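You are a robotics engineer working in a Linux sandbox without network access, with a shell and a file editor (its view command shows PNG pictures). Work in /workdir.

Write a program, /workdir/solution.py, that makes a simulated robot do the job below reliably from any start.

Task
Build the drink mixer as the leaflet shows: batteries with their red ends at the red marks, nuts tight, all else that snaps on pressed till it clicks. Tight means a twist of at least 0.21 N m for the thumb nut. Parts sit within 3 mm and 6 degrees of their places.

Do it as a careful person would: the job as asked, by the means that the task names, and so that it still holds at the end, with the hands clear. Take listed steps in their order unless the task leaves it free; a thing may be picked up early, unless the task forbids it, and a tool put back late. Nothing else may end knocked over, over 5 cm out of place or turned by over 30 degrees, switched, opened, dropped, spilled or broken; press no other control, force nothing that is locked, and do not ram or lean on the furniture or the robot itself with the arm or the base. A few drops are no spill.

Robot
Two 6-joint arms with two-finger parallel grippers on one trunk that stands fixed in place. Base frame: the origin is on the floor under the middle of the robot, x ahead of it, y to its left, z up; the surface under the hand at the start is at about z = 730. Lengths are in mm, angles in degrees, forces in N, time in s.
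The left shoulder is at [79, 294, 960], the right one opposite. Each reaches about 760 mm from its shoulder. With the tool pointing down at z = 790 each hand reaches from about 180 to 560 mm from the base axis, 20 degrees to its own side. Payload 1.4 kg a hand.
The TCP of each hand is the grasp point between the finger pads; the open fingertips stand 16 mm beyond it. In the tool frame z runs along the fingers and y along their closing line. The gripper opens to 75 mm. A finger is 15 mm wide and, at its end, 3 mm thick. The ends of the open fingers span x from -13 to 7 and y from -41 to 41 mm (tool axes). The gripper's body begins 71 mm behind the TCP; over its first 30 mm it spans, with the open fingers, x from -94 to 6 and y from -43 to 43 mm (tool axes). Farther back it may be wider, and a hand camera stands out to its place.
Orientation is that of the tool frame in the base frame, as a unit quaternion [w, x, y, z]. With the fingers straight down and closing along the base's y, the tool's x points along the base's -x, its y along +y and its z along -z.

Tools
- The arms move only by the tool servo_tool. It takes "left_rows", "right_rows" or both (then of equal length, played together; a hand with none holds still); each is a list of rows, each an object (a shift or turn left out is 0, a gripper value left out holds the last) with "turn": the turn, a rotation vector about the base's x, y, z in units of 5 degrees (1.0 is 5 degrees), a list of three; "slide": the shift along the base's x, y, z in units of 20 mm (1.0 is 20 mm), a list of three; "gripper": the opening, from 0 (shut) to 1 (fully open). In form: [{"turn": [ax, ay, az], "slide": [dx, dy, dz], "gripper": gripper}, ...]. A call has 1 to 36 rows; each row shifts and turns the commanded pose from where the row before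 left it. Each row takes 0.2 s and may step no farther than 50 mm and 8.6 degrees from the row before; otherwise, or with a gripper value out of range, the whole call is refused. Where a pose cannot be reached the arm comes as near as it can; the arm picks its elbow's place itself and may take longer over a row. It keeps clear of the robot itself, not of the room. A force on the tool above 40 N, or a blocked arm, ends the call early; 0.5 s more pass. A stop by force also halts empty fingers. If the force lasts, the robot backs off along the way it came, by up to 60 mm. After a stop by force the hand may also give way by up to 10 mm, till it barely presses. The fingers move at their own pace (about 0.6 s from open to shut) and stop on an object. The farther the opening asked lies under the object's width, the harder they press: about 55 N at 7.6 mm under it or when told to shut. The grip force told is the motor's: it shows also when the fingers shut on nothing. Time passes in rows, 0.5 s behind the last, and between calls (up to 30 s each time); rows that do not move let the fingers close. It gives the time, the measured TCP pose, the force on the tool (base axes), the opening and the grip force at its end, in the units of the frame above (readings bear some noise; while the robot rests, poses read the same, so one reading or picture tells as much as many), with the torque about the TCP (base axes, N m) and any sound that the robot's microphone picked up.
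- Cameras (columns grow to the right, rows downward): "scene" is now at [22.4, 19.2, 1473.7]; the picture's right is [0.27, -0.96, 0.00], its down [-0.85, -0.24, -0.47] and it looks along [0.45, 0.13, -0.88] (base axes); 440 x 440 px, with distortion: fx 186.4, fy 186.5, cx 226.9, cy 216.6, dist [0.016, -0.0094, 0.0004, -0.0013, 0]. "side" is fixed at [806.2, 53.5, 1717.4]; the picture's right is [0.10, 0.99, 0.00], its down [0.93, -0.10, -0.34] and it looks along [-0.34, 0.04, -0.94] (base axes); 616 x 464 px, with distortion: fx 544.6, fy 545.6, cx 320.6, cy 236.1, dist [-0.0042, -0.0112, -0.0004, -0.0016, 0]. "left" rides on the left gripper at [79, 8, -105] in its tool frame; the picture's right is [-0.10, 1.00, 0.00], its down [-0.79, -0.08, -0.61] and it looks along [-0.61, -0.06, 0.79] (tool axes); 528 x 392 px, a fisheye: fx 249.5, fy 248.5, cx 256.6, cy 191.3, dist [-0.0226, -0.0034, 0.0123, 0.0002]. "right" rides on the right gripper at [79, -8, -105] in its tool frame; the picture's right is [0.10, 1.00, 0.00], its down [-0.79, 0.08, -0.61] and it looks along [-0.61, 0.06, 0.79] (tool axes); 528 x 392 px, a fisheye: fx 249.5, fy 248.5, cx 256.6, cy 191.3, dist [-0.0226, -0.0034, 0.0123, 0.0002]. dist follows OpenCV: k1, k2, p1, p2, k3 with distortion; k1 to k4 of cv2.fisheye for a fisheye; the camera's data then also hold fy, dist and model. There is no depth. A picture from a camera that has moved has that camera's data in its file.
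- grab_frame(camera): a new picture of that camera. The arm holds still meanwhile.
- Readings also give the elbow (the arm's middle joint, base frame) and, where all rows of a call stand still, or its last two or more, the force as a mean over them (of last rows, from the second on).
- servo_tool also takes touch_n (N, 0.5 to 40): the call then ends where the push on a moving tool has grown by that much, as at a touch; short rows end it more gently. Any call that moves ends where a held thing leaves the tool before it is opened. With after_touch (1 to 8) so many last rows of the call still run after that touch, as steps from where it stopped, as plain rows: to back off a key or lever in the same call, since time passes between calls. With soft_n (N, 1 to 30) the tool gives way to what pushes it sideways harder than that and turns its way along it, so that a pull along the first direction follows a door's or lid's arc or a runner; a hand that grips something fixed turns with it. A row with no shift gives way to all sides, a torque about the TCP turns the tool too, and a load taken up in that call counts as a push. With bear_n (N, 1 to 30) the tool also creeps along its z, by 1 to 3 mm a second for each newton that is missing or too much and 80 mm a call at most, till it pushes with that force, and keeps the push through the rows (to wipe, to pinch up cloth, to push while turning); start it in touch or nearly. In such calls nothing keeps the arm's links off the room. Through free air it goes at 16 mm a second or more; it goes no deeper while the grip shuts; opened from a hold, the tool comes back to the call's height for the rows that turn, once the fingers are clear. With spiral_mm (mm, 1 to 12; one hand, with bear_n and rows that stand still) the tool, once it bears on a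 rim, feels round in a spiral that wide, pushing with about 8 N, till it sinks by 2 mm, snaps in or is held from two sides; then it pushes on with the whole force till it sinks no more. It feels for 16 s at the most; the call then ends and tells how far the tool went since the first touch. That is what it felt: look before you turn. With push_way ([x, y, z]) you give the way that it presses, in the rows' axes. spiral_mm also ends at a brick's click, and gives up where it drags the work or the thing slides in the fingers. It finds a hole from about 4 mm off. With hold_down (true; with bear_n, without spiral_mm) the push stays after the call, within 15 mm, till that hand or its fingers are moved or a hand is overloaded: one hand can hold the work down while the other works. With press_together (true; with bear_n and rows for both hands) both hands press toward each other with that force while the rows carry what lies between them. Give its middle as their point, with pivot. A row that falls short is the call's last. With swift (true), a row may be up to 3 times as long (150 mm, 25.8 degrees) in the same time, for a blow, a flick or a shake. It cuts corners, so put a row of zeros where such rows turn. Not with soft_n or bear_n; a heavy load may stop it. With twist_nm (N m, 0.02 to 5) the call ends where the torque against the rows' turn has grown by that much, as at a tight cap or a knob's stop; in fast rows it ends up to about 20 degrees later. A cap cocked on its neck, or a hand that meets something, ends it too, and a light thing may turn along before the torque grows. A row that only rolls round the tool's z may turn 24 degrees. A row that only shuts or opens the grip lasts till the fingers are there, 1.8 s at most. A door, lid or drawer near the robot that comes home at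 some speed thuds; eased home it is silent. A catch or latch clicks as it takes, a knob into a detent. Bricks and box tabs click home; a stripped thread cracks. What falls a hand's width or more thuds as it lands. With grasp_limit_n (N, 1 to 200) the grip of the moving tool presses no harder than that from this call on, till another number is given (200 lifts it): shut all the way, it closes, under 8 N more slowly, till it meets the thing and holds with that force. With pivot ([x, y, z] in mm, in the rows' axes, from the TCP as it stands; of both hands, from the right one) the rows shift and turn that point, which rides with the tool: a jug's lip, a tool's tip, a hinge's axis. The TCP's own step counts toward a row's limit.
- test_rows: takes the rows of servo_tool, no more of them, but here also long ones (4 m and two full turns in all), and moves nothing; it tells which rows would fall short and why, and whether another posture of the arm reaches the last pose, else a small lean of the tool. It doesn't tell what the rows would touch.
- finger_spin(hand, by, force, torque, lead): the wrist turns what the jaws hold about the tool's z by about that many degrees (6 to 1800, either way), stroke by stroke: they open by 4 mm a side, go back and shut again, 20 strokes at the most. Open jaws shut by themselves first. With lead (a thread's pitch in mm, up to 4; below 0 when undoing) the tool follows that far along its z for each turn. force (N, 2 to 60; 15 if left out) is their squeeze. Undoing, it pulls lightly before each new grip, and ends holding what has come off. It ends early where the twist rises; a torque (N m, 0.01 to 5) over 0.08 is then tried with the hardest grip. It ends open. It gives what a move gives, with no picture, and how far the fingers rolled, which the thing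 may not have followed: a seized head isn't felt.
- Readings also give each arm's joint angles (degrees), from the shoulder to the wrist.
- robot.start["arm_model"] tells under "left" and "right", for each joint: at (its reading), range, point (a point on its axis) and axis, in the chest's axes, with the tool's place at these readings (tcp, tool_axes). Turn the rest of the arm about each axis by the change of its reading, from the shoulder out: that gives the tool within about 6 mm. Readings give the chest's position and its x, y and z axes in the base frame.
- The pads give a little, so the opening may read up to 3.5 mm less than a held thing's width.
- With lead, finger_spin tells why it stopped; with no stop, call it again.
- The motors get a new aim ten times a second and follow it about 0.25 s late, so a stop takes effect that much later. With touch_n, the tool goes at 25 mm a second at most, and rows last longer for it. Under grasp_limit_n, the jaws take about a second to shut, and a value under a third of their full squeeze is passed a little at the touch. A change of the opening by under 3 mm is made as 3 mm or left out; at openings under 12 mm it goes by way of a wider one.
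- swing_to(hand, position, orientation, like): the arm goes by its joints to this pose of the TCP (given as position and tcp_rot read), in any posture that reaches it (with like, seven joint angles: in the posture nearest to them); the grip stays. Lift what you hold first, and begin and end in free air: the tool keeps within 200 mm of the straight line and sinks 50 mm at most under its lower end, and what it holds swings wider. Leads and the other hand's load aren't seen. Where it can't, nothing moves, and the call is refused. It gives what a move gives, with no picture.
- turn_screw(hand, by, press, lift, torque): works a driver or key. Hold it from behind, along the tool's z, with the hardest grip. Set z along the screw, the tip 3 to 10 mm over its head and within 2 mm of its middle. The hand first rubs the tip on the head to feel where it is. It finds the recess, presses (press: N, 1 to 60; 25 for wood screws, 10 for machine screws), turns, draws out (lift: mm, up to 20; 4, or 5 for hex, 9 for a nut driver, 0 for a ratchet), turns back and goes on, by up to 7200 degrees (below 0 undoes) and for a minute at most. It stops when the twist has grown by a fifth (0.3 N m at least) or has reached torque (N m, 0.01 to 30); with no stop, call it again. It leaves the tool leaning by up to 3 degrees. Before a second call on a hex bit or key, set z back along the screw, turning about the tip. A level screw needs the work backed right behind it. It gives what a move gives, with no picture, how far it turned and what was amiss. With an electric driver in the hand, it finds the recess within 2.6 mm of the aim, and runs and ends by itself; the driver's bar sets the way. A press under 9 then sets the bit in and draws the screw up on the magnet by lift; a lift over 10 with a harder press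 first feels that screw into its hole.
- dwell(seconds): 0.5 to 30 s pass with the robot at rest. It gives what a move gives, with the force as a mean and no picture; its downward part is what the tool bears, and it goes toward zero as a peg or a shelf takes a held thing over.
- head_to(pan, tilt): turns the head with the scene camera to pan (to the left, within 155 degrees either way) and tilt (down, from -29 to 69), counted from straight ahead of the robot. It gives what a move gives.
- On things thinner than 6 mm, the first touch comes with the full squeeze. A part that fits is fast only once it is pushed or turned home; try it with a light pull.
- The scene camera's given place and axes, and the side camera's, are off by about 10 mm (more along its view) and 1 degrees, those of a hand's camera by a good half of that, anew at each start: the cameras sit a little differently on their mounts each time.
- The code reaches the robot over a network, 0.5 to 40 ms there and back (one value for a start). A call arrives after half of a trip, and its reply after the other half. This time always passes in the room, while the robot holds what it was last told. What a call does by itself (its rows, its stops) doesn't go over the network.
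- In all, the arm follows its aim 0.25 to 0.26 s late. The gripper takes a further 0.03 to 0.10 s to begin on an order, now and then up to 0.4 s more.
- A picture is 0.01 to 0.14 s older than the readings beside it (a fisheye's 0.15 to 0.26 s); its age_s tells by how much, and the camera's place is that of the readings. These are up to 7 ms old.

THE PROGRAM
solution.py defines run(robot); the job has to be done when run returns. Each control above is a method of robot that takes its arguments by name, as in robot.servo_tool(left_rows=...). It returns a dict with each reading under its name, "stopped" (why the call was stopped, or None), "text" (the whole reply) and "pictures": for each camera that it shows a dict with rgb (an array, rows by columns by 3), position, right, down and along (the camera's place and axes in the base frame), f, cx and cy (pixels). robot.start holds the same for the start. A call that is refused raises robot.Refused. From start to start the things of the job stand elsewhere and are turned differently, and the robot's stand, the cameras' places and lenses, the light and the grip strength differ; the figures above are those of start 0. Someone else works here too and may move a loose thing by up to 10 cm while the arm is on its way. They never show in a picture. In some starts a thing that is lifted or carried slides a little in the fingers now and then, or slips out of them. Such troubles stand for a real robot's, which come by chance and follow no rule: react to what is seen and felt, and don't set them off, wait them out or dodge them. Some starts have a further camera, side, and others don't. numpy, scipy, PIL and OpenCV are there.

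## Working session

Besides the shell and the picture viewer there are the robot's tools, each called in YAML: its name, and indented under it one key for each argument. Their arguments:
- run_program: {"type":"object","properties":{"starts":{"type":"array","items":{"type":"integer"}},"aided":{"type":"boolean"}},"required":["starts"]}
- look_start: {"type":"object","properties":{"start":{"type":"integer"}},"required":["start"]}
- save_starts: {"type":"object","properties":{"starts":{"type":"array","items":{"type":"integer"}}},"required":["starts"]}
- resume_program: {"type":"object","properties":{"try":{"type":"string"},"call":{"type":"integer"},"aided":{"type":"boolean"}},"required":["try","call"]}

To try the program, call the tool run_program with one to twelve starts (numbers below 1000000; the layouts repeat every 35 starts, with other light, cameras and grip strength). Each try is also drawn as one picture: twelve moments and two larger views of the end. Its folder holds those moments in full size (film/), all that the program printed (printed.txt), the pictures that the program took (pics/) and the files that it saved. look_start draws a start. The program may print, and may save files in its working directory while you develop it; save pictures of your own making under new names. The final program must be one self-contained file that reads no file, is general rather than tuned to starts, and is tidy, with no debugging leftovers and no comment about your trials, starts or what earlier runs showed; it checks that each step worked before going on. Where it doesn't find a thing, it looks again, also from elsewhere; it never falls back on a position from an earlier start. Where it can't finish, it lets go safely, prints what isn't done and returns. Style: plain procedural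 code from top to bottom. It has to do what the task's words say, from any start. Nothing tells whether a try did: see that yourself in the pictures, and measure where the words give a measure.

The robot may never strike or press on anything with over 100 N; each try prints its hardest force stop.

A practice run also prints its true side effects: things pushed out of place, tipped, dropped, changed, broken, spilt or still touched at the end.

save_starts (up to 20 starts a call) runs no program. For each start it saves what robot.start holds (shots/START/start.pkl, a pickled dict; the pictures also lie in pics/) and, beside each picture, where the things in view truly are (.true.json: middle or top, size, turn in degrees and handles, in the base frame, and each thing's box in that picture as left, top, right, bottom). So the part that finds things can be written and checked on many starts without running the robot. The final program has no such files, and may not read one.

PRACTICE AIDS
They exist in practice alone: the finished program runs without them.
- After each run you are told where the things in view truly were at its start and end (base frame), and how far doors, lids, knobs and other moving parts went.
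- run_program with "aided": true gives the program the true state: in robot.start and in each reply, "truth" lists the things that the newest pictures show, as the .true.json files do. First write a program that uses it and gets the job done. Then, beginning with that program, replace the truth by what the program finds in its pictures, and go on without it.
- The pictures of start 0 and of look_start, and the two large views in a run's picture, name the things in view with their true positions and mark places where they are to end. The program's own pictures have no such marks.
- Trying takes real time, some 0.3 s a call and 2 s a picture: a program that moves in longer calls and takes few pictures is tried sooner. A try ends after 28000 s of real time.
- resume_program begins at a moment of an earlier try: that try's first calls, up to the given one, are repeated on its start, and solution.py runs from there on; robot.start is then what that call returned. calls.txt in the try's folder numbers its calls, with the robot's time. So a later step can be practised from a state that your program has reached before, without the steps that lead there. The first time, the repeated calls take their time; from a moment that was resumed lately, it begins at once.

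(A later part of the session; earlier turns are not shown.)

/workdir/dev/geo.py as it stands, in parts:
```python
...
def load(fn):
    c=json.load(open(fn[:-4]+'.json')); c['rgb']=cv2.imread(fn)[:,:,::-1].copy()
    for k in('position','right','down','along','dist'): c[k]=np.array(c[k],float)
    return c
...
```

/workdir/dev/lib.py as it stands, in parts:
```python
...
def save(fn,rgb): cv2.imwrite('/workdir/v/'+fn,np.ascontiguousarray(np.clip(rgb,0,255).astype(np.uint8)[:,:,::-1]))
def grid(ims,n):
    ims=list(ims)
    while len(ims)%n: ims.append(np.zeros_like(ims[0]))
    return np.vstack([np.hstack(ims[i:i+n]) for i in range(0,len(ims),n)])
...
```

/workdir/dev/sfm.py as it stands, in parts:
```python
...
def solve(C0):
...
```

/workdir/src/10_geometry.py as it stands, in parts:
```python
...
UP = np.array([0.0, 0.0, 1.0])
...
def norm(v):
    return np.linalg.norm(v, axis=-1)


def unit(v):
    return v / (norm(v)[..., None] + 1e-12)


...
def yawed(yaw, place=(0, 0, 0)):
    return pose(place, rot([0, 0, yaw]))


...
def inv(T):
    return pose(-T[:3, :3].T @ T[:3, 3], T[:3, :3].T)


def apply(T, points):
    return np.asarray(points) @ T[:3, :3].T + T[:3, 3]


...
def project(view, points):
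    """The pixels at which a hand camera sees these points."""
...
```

View /workdir/v/b.png

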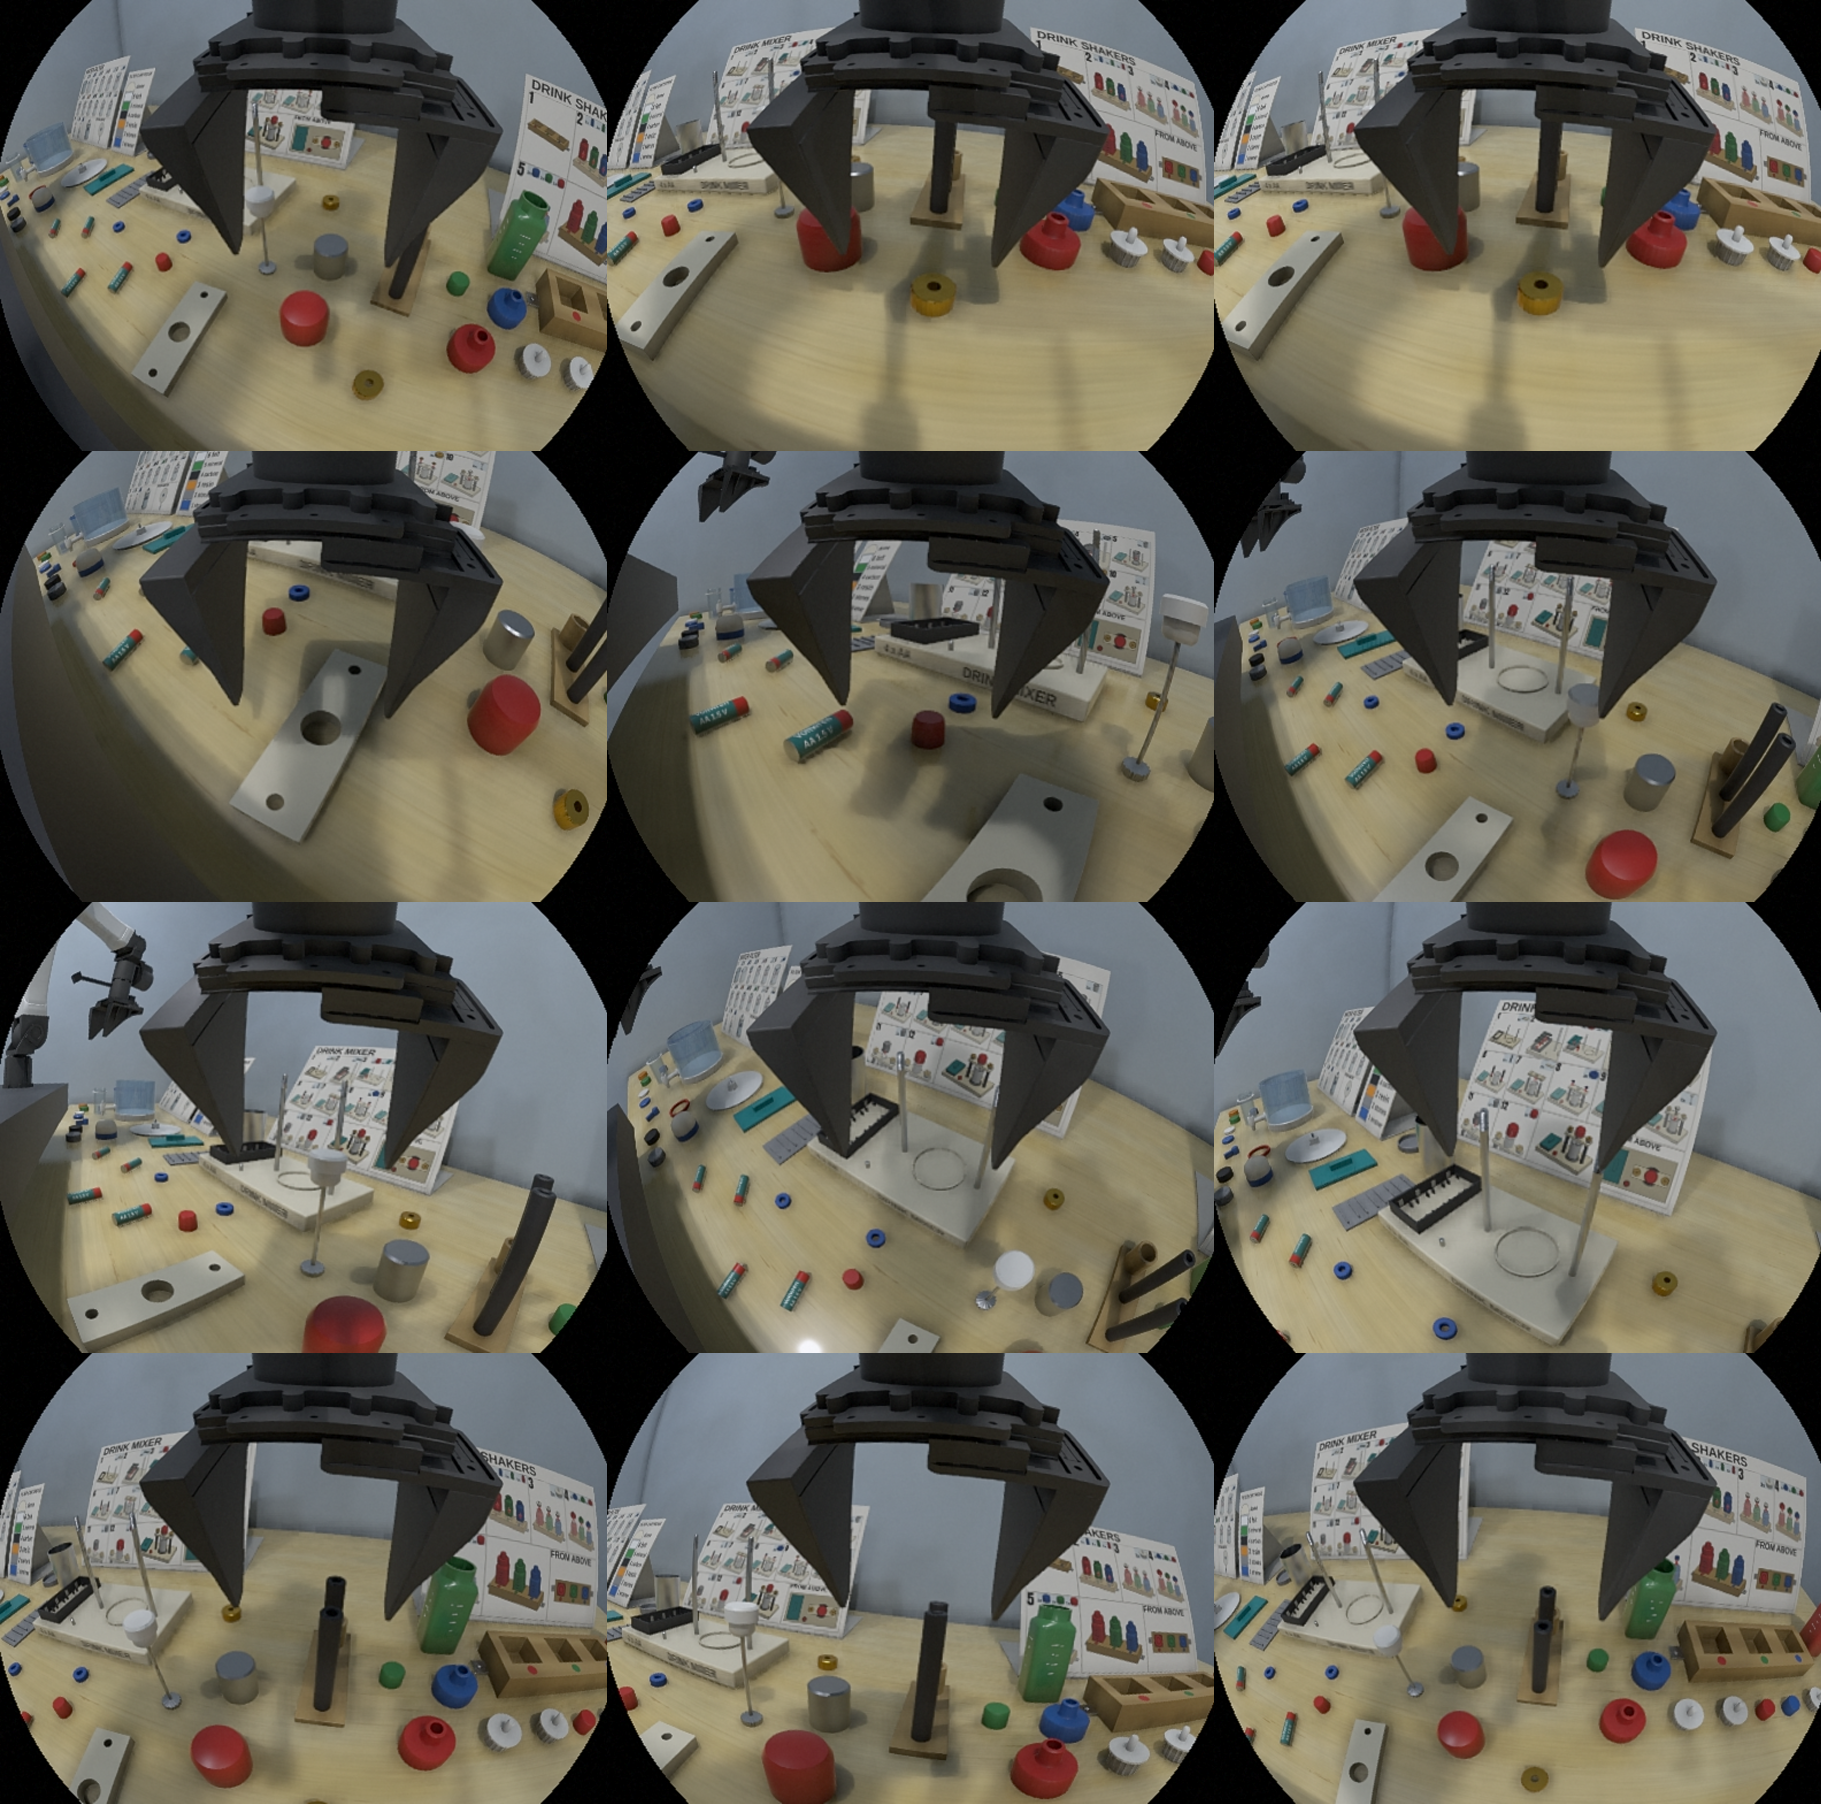

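View /workdir/v/c.png

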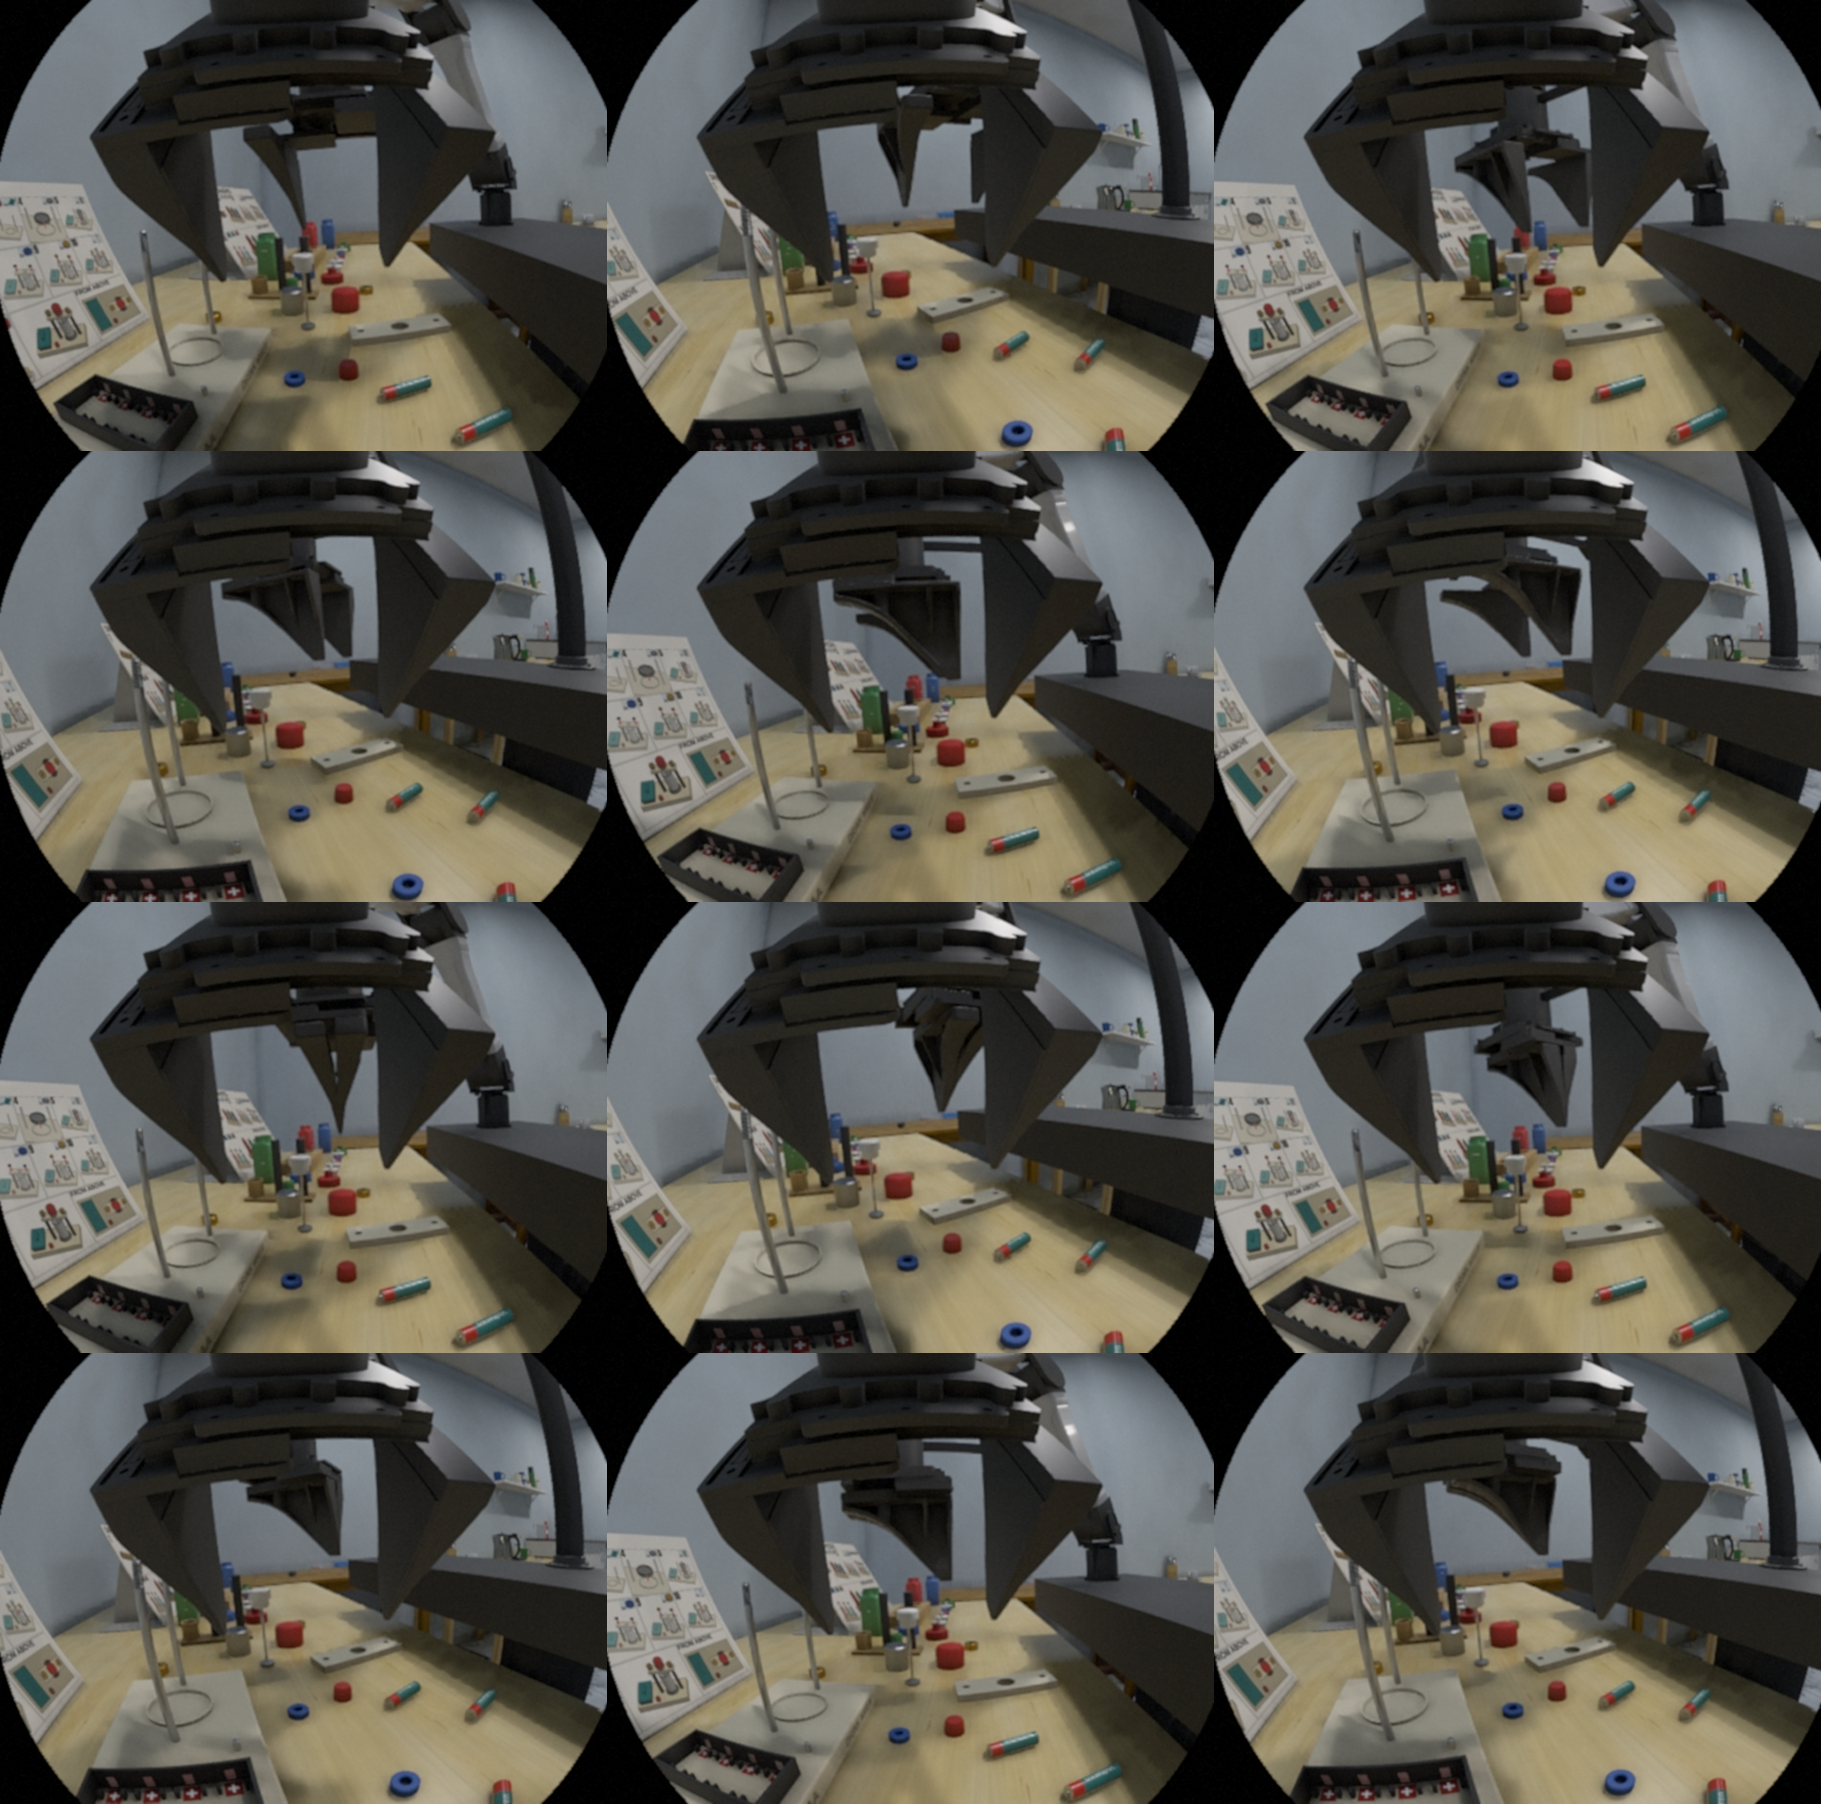

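```bash
cd /workdir; ls v runs; cat runs/006*/printed.txt | head -40; python3 -c "
import pickle,json
print(json.dumps(json.load(open('shots/2/pics/000_side.true.json')))[:3500])"
```

```text
runs:
002_start1
003_start1
005_start2
006_start2

v:
a.png
all.txt
b.png
c.png
{"time_s": 0.0, "things": [{"name": "mixer base", "centre": [496.0, -7.0, 815.0], "size": [260.0, 144.0, 170.0], "yaw": -86.0, "tilt": 0, "foot_top_z": [730.0, 900.0], "box": [305, 260, 449, 374]}, {"name": "drip dish", "centre": [569.0, 269.0, 736.0], "size": [61.0, 61.0, 13.0], "yaw": 79.0, "tilt": 0, "foot_top_z": [730.0, 743.0], "box": [497, 290, 528, 320]}, {"name": "steel beaker", "centre": [557.0, 173.0, 775.0], "size": [59.0, 58.0, 90.0], "yaw": -90.0, "tilt": 0, "foot_top_z": [730.0, 820.0], "box": [455, 293, 496, 327]}, {"name": "motor bridge", "centre": [263.0, -169.0, 736.0], "size": [136.0, 44.0, 12.0], "yaw": -170.0, "tilt": 0, "foot_top_z": [730.0, 742.0], "box": [258, 239, 293, 271]}, {"name": "post sleeve", "centre": [425.0, -347.0, 795.0], "size": [18.0, 17.0, 114.0], "yaw": -90.0, "tilt": 0, "foot_top_z": [738.0, 852.0], "box": [190, 327, 213, 342]}, {"name": "buffer ring", "centre": [336.0, 77.0, 734.0], "size": [22.0, 21.0, 9.0], "yaw": 124.0, "tilt": 0, "foot_top_z": [730.0, 739.0], "box": [381, 228, 391, 239]}, {"name": "post sleeve", "centre": [475.0, -347.0, 795.0], "size": [18.0, 17.0, 114.0], "yaw": -90.0, "tilt": 0, "foot_top_z": [738.0, 852.0], "box": [196, 353, 220, 365]}, {"name": "buffer ring", "centre": [382.0, -53.0, 734.0], "size": [22.0, 21.0, 9.0], "yaw": 85.0, "tilt": 0, "foot_top_z": [730.0, 739.0], "box": [332, 267, 342, 278]}, {"name": "whisk", "centre": [394.0, -194.0, 786.0], "size": [30.0, 30.0, 112.0], "yaw": -14.0, "tilt": 0, "foot_top_z": [730.0, 842.0], "box":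 [262, 283, 281, 305]}, {"name": "mixer battery", "centre": [247.0, 225.0, 737.0], "size": [50.0, 14.0, 14.0], "yaw": -126.0, "tilt": 0, "foot_top_z": [730.0, 744.0], "box": [423, 174, 444, 184]}, {"name": "mixer battery", "centre": [214.0, 32.0, 737.0], "size": [50.0, 14.0, 14.0], "yaw": 16.0, "tilt": 0, "foot_top_z": [730.0, 744.0], "box": [338, 181, 356, 201]}, {"name": "mixer battery", "centre": [271.0, -33.0, 737.0], "size": [50.0, 14.0, 14.0], "yaw": 19.0, "tilt": 0, "foot_top_z": [730.0, 744.0], "box": [319, 212, 337, 233]}, {"name": "mixer battery", "centre": [297.0, 139.0, 737.0], "size": [50.0, 14.0, 14.0], "yaw": -133.0, "tilt": 0, "foot_top_z": [730.0, 744.0], "box": [395, 202, 418, 216]}, {"name": "thumb nut", "centre": [309.0, -357.0, 737.0], "size": [28.0, 27.0, 14.0], "yaw": -34.0, "tilt": 0, "foot_top_z": [730.0, 744.0], "box": [183, 279, 198, 294]}, {"name": "thumb nut", "centre": [558.0, -204.0, 737.0], "size": [28.0, 27.0, 14.0], "yaw": -5.0, "tilt": 0, "foot_top_z": [730.0, 744.0], "box": [288, 371, 303, 385]}, {"name": "battery cover", "centre": [424.0, 290.0, 740.0], "size": [65.0, 123.0, 21.0], "yaw": -93.0, "tilt": 0, "foot_top_z": [730.0, 751.0], "box": [467, 210, 517, 270]}]}
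```

```bash
cd /workdir; cat > dev/m1.py <<'EOF'
exec(open('/workdir/dev/lib.py').read())
V,W,u=pickle.load(open('/workdir/dev/v6c.pkl','rb'))
def ortho(v,T,xr,yr,z,res):
    xs=np.arange(xr[0],xr[1],res)+res/2; ys=np.arange(yr[1],yr[0],-res)-res/2
    P=np.stack(np.broadcast_arrays(xs[None,:],ys[:,None],z),-1)
    px=project(v,apply(T,P)).astype(np.float32)
    return cv2.remap(v['rgb'],px,None,cv2.INTER_CUBIC)
def gridlines(im,xr,yr,res,step=10):
    im=np.ascontiguousarray(im).copy(); o=im.copy()
    for x in np.arange(np.ceil(xr[0]/step)*step,xr[1],step):
        c=int(round((x-xr[0])/res-.5)); cv2.line(o,(c,0),(c,im.shape[0]),(0,255,255),1)
    for y in np.arange(np.ceil(yr[0]/step)*step,yr[1],step):
        r=int(round((yr[1]-y)/res-.5)); cv2.line(o,(0,r),(im.shape[1],r),(0,255,255),1)
    im=cv2.addWeighted(im,.75,o,.25,0)
    for x in np.arange(np.ceil(xr[0]/step)*step,xr[1],step):
        c=int(round((x-xr[0])/res)); cv2.putText(im,'%d'%x,(c+1,10),0,.33,(255,255,0),1)
    for y in np.arange(np.ceil(yr[0]/step)*step,yr[1],step):
        r=int(round((yr[1]-y)/res)); cv2.putText(im,'%d'%y,(0,r-1),0,.33,(255,255,0),1)
    return im
def bright(im,g=0.6): return (255*(np.clip(im,0,255)/255.)**g).astype(np.uint8)
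def crop(v,P,half,zoom,g=.7):
    """perspective view centred on P, upright; returns image and projector"""
    c=v['T'][:3,3]; z=unit(np.array(P,float)-c); x=unit(np.cross(z,UP)); y=np.cross(z,x); d=norm(np.array(P)-c)
    n=int(2*half*zoom); a=(np.arange(n)+.5)/zoom-half
    pts=np.array(P)+a[None,:,None]*x+a[:,None,None]*y
    im=cv2.remap(v['rgb'],project(v,pts).astype(np.float32),None,cv2.INTER_CUBIC)
    def pr(Q):
        q=np.array(Q,float)-c; s=d/(q@z); return np.stack([((q@x)*s+half)*zoom-.5,((q@y)*s+half)*zoom-.5],-1)
    return np.ascontiguousarray(bright(im,g)),pr
def best_views(Vs,P,n,occl=True):
    out=[]
    for i,v in enumerate(Vs):
        px=project(v,np.array(P,float))
        if 20<px[0]<508 and 10<px[1]<382 and (not occl or v['clear'][int(px[1]),int(px[0])]): out.append((norm(v['T'][:3,3]-P),i))
    return [i for d,i in sorted(out)[:n]]
def draw(im,pr,pts,col=(0,255,0),closed=False):
    p=pr(pts); 
    for q in p: cv2.circle(im,(int(q[0]*16),int(q[1]*16)),10,col,-1,cv2.LINE_AA,4)
def circ(c,r,n=24): a=np.arange(n)*2*np.pi/n; return np.array(c)+np.c_[r*np.cos(a),r*np.sin(a),0*a]
EOF
cat > /tmp/a.py <<'EOF'
exec(open('/workdir/dev/m1.py').read())
B=yawed(-86,[496,-7,730])
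P=apply(B,[-85,0,30])
ids=best_views(W,P,6); print(ids,[norm(W[i]['T'][:3,3]-P).round() for i in ids], [apply(inv(B),W[i]['T'][:3,3]).round() for i in ids])
save('a.png',grid([crop(W[i],P,75,4,.55)[0] for i in ids],3))
EOF
python3 /tmp/a.py
```

```text
[26, 25, 27, 29, 24, 34] [np.float64(192.0), np.float64(202.0), np.float64(232.0), np.float64(254.0), np.float64(258.0), np.float64(264.0)] [array([-172.,  -77.,  182.]), array([-168., -141.,  149.]), array([-227.,  -78.,  196.]), array([-254.,  -83.,  200.]), array([-184., -157.,  209.]), array([-109., -250.,  110.])]
```

View /workdir/v/a.png

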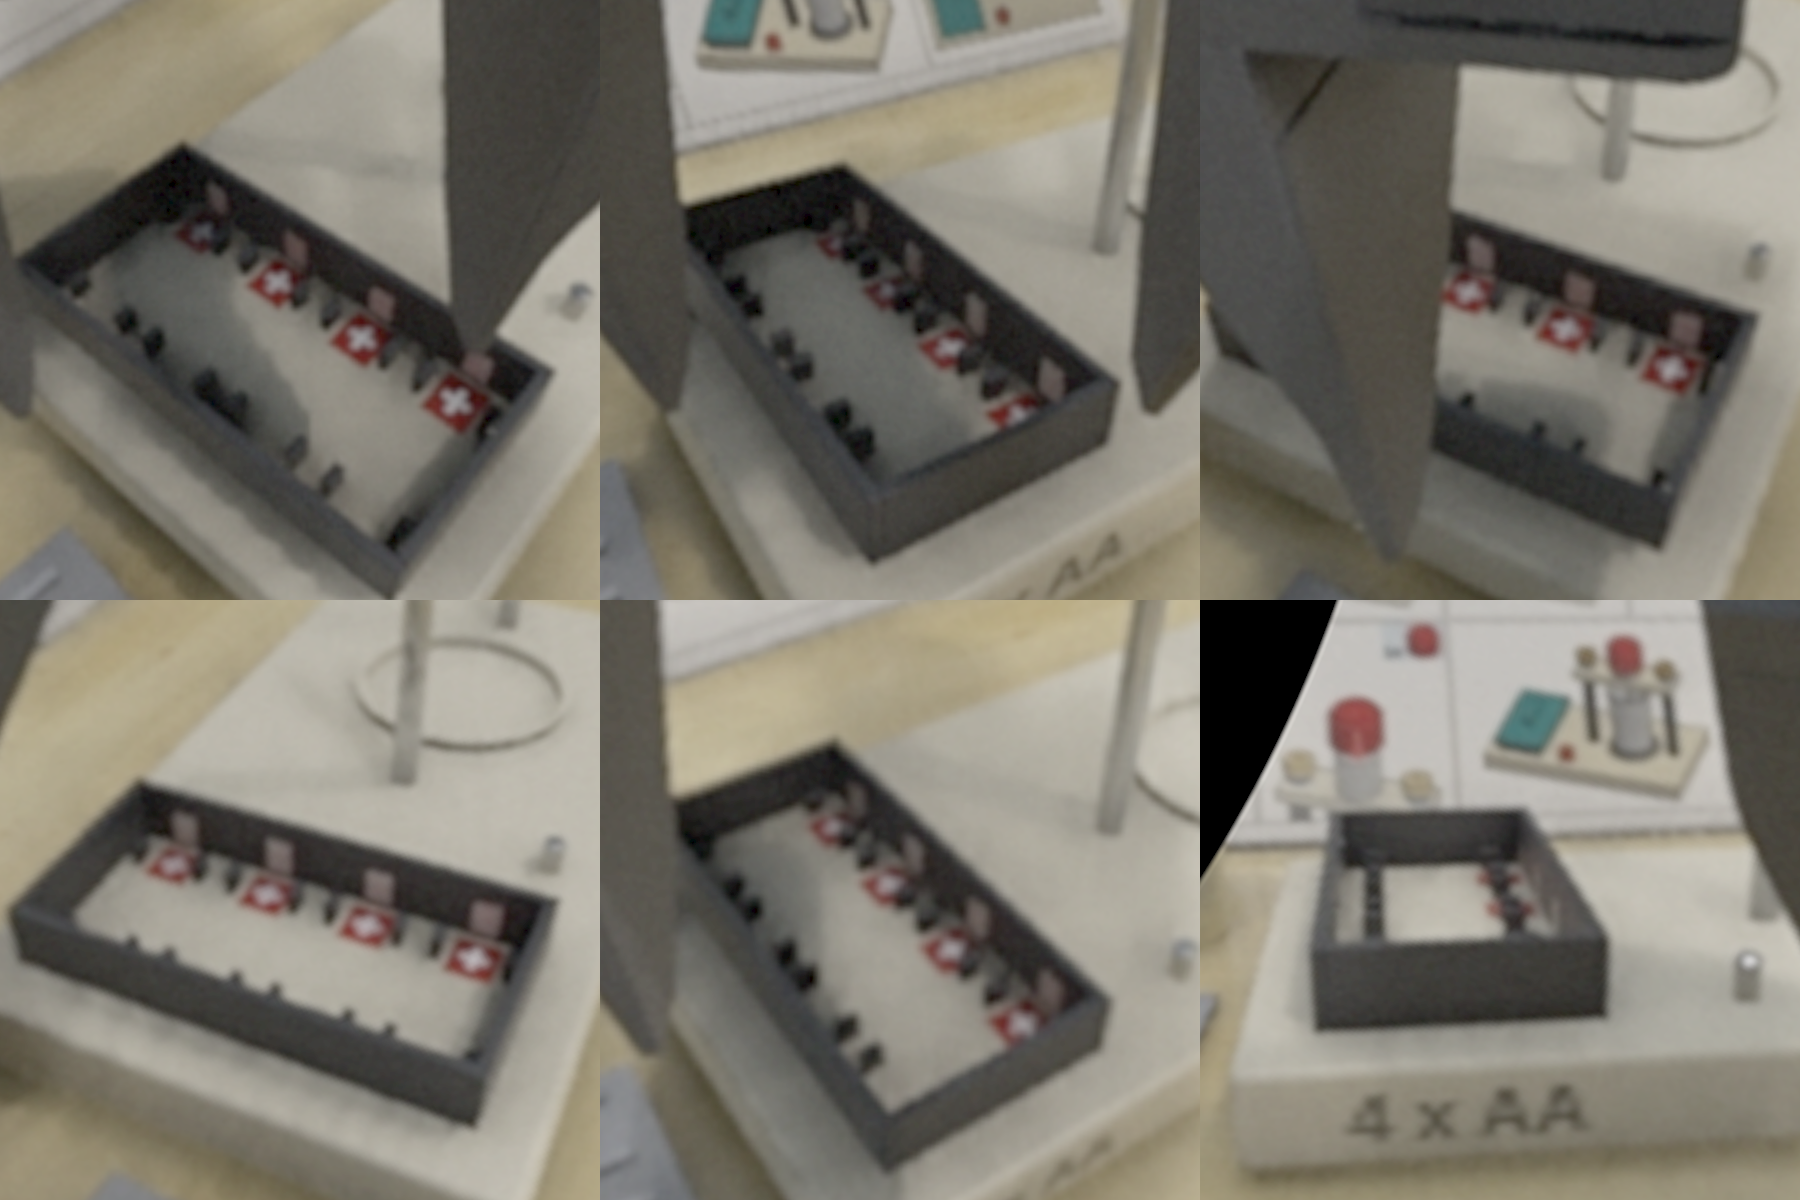

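```bash
cd /workdir; cat >> dev/m1.py <<'EOF'
def crop_ray(v,P,half,zoom,px):
    c=v['T'][:3,3]; z=unit(np.array(P,float)-c); x=unit(np.cross(z,UP)); y=np.cross(z,x)
    a=(np.array(px)+.5)/zoom-half
    return c,unit(np.array(P)+a[0]*x+a[1]*y-c)
def meet(rays):
    A=sum(np.eye(3)-np.outer(d,d) for c,d in rays); b=sum((np.eye(3)-np.outer(d,d))@c for c,d in rays)
    X=np.linalg.solve(A,b); return X,[norm(np.cross(X-c,d)).round(1) for c,d in rays]
EOF
cat > /tmp/a.py <<'EOF'
exec(open('/workdir/dev/m1.py').read())
B=yawed(-86,[496,-7,730])
P=apply(B,[-85,0,30])
def t(name,d):
    X,e=meet([crop_ray(W[i],P,75,4,p) for i,p in d.items()]); print(name,apply(inv(B),X),[float(x) for x in e])
t('post/back',{26:(185,147),29:(141,180),24:(237,139),34:(328,212),25:(243,166)})
t('post/front',{26:(551,372),29:(556,300),24:(510,400),34:(406,336),25:(517,381)})
t('out/front',{29:(482,478),24:(290,520),34:(112,340),25:(277,498)})
t('out/front bottom',{29:(473,525),24:(290,568),34:(116,430),25:(275,562)})
t('out/back',{26:(17,265),29:(12,315),34:(133,214)})
t('shaft top',{26:(580,293),29:(554,246),24:(585,348),34:(548,361),27:(561,250)})
t('plus1',{26:(456,402),29:(476,358),24:(422,422),27:(474,370)})
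t('plus2',{26:(360,338),29:(367,324),24:(347,349),27:(366,328)})
t('plus3',{26:(277,282),29:(266,292),24:(285,284),27:(268,291)})
t('plus4',{26:(202,232),29:(173,263),24:(232,225)})
t('post1 foot',{29:(403,179),24:(510,228),25:(505,250),27:(415,176)})
P=apply(B,[40,0,20])
ids=best_views(W,P,6); print(ids)
save('a.png',grid([crop(W[i],P,100,3,.8)[0] for i in ids],3))
EOF
python3 /tmp/a.py
```

```text
post/back [-71.43  54.58  39.95] [0.7, 0.6, 0.7, 0.5, 0.8]
post/front [-69.78 -59.37  41.09] [0.3, 0.1, 0.4, 0.1, 0.4]
out/front [-126.05  -60.73   41.89] [1.3, 0.6, 0.7, 0.8]
out/front bottom [-125.92  -60.47   24.17] [0.2, 0.6, 0.6, 0.2]
out/back [-128.62   52.62   40.34] [0.4, 0.6, 0.3]
shaft top [-38.17 -51.72  31.84] [0.2, 0.3, 0.3, 0.2, 0.3]
plus1 [-80.73 -45.28  25.39] [0.2, 0.1, 0.5, 0.7]
plus2 [-82.08 -17.27  26.08] [0.2, 0.2, 0.2, 0.2]
plus3 [-82.55  10.57  25.96] [0.4, 0.4, 0.3, 0.2]
plus4 [-82.83  38.28  25.93] [0.5, 0.3, 0.2]
post1 foot [-16.82  -1.38  23.37] [0.5, 0.4, 0.2, 0.7]
[35, 86, 19, 44, 88, 18]
```

View /workdir/v/a.png

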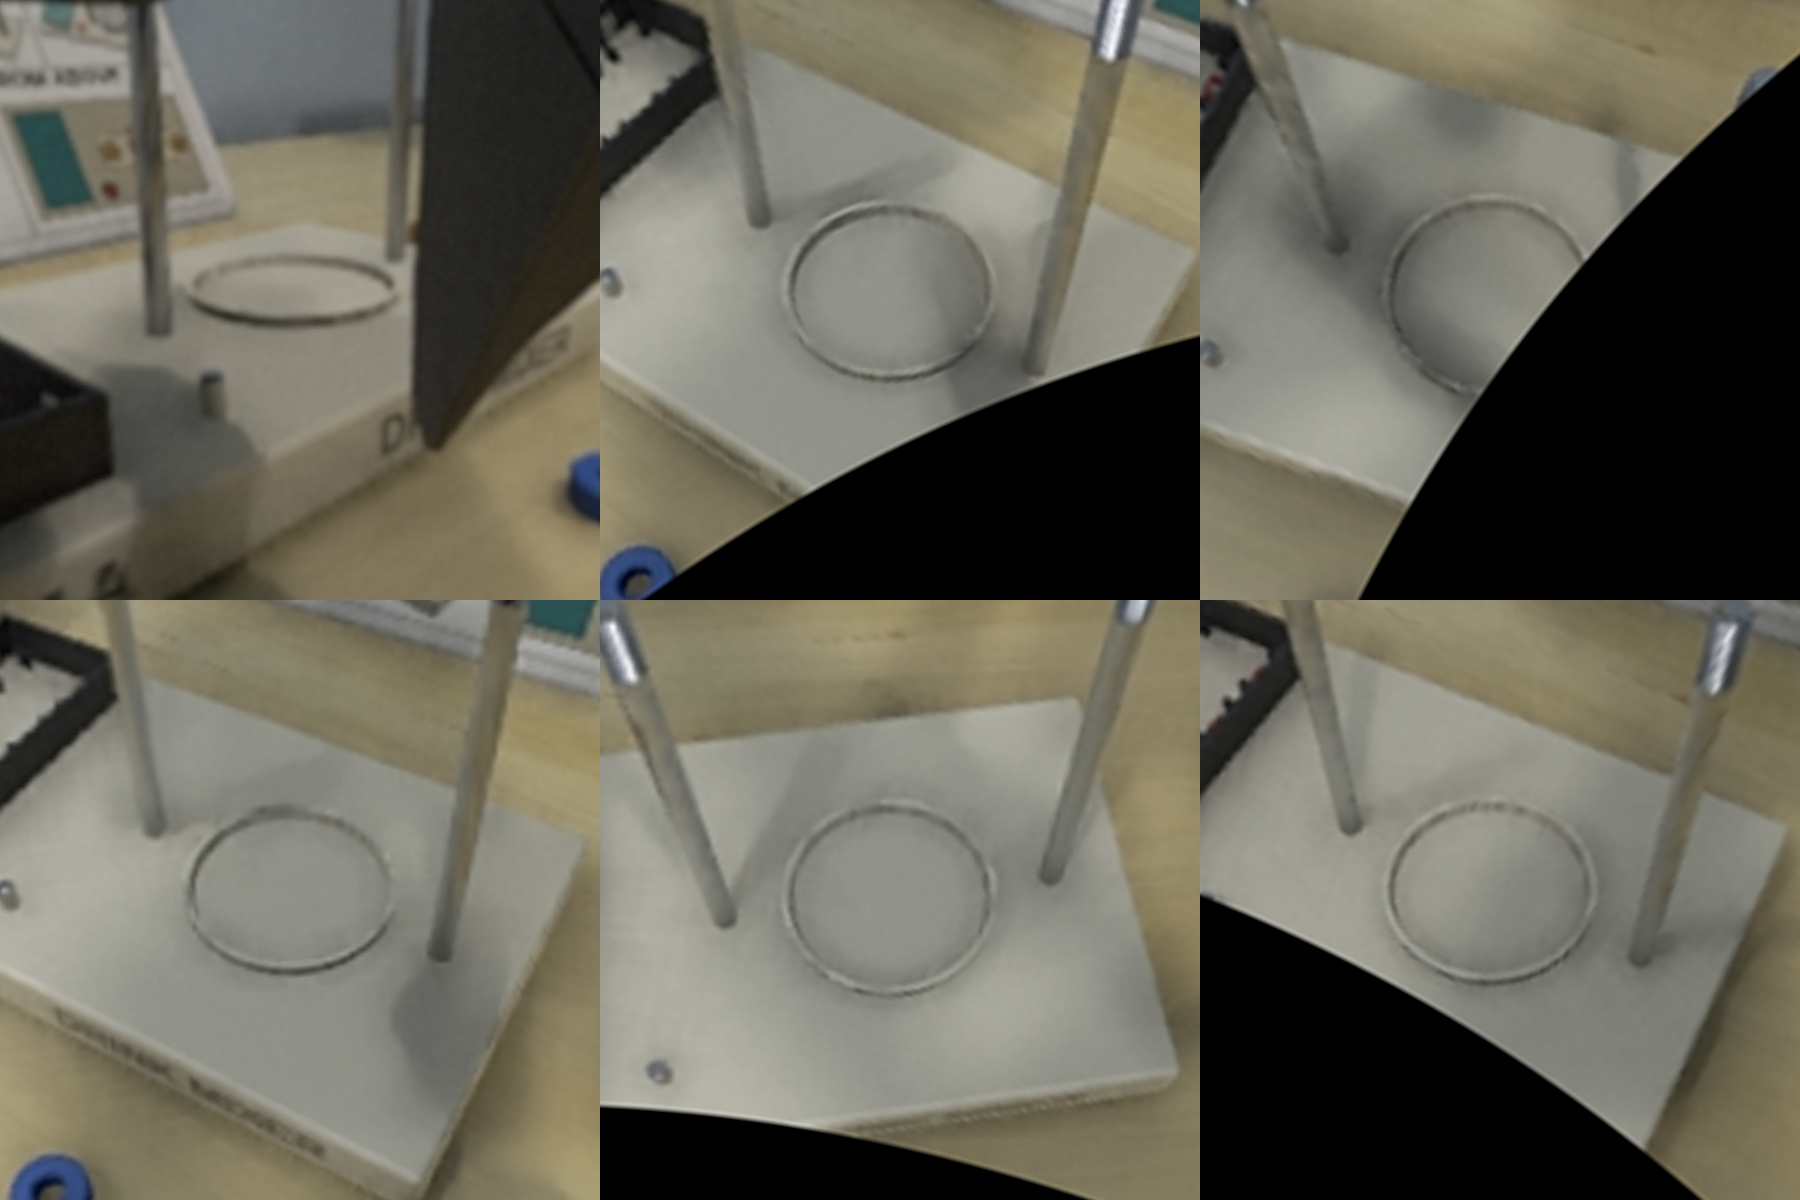

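```bash
cd /workdir; cat > /tmp/a.py <<'EOF'
exec(open('/workdir/dev/m1.py').read())
print([round(V[i]['width'],1) for i in range(24,36)])
for i in (24,30): print(V[i]['mount'])
ims=[cv2.resize(bright(V[i]['rgb'][::-1,::-1][0:260,60:480],.55),None,fx=2.2,fy=2.2,interpolation=cv2.INTER_CUBIC) for i in (30,32,33,34)]
save('a.png',grid(ims,2))
EOF
python3 /tmp/a.py
```

```text
[75.0, 53.0, 30.0, 15.0, 0.0, 75.0, 75.0, 53.0, 30.0, 15.0, 0.0, 75.0]
[[  -0.1    -0.79   -0.61   79.32]
 [   1.     -0.08   -0.06    8.7 ]
 [  -0.     -0.61    0.79 -104.32]
 [   0.      0.      0.      1.  ]]
[[   0.1    -0.79   -0.61   79.25]
 [   1.      0.08    0.06   -6.06]
 [  -0.     -0.61    0.79 -104.07]
 [   0.      0.      0.      1.  ]]
```

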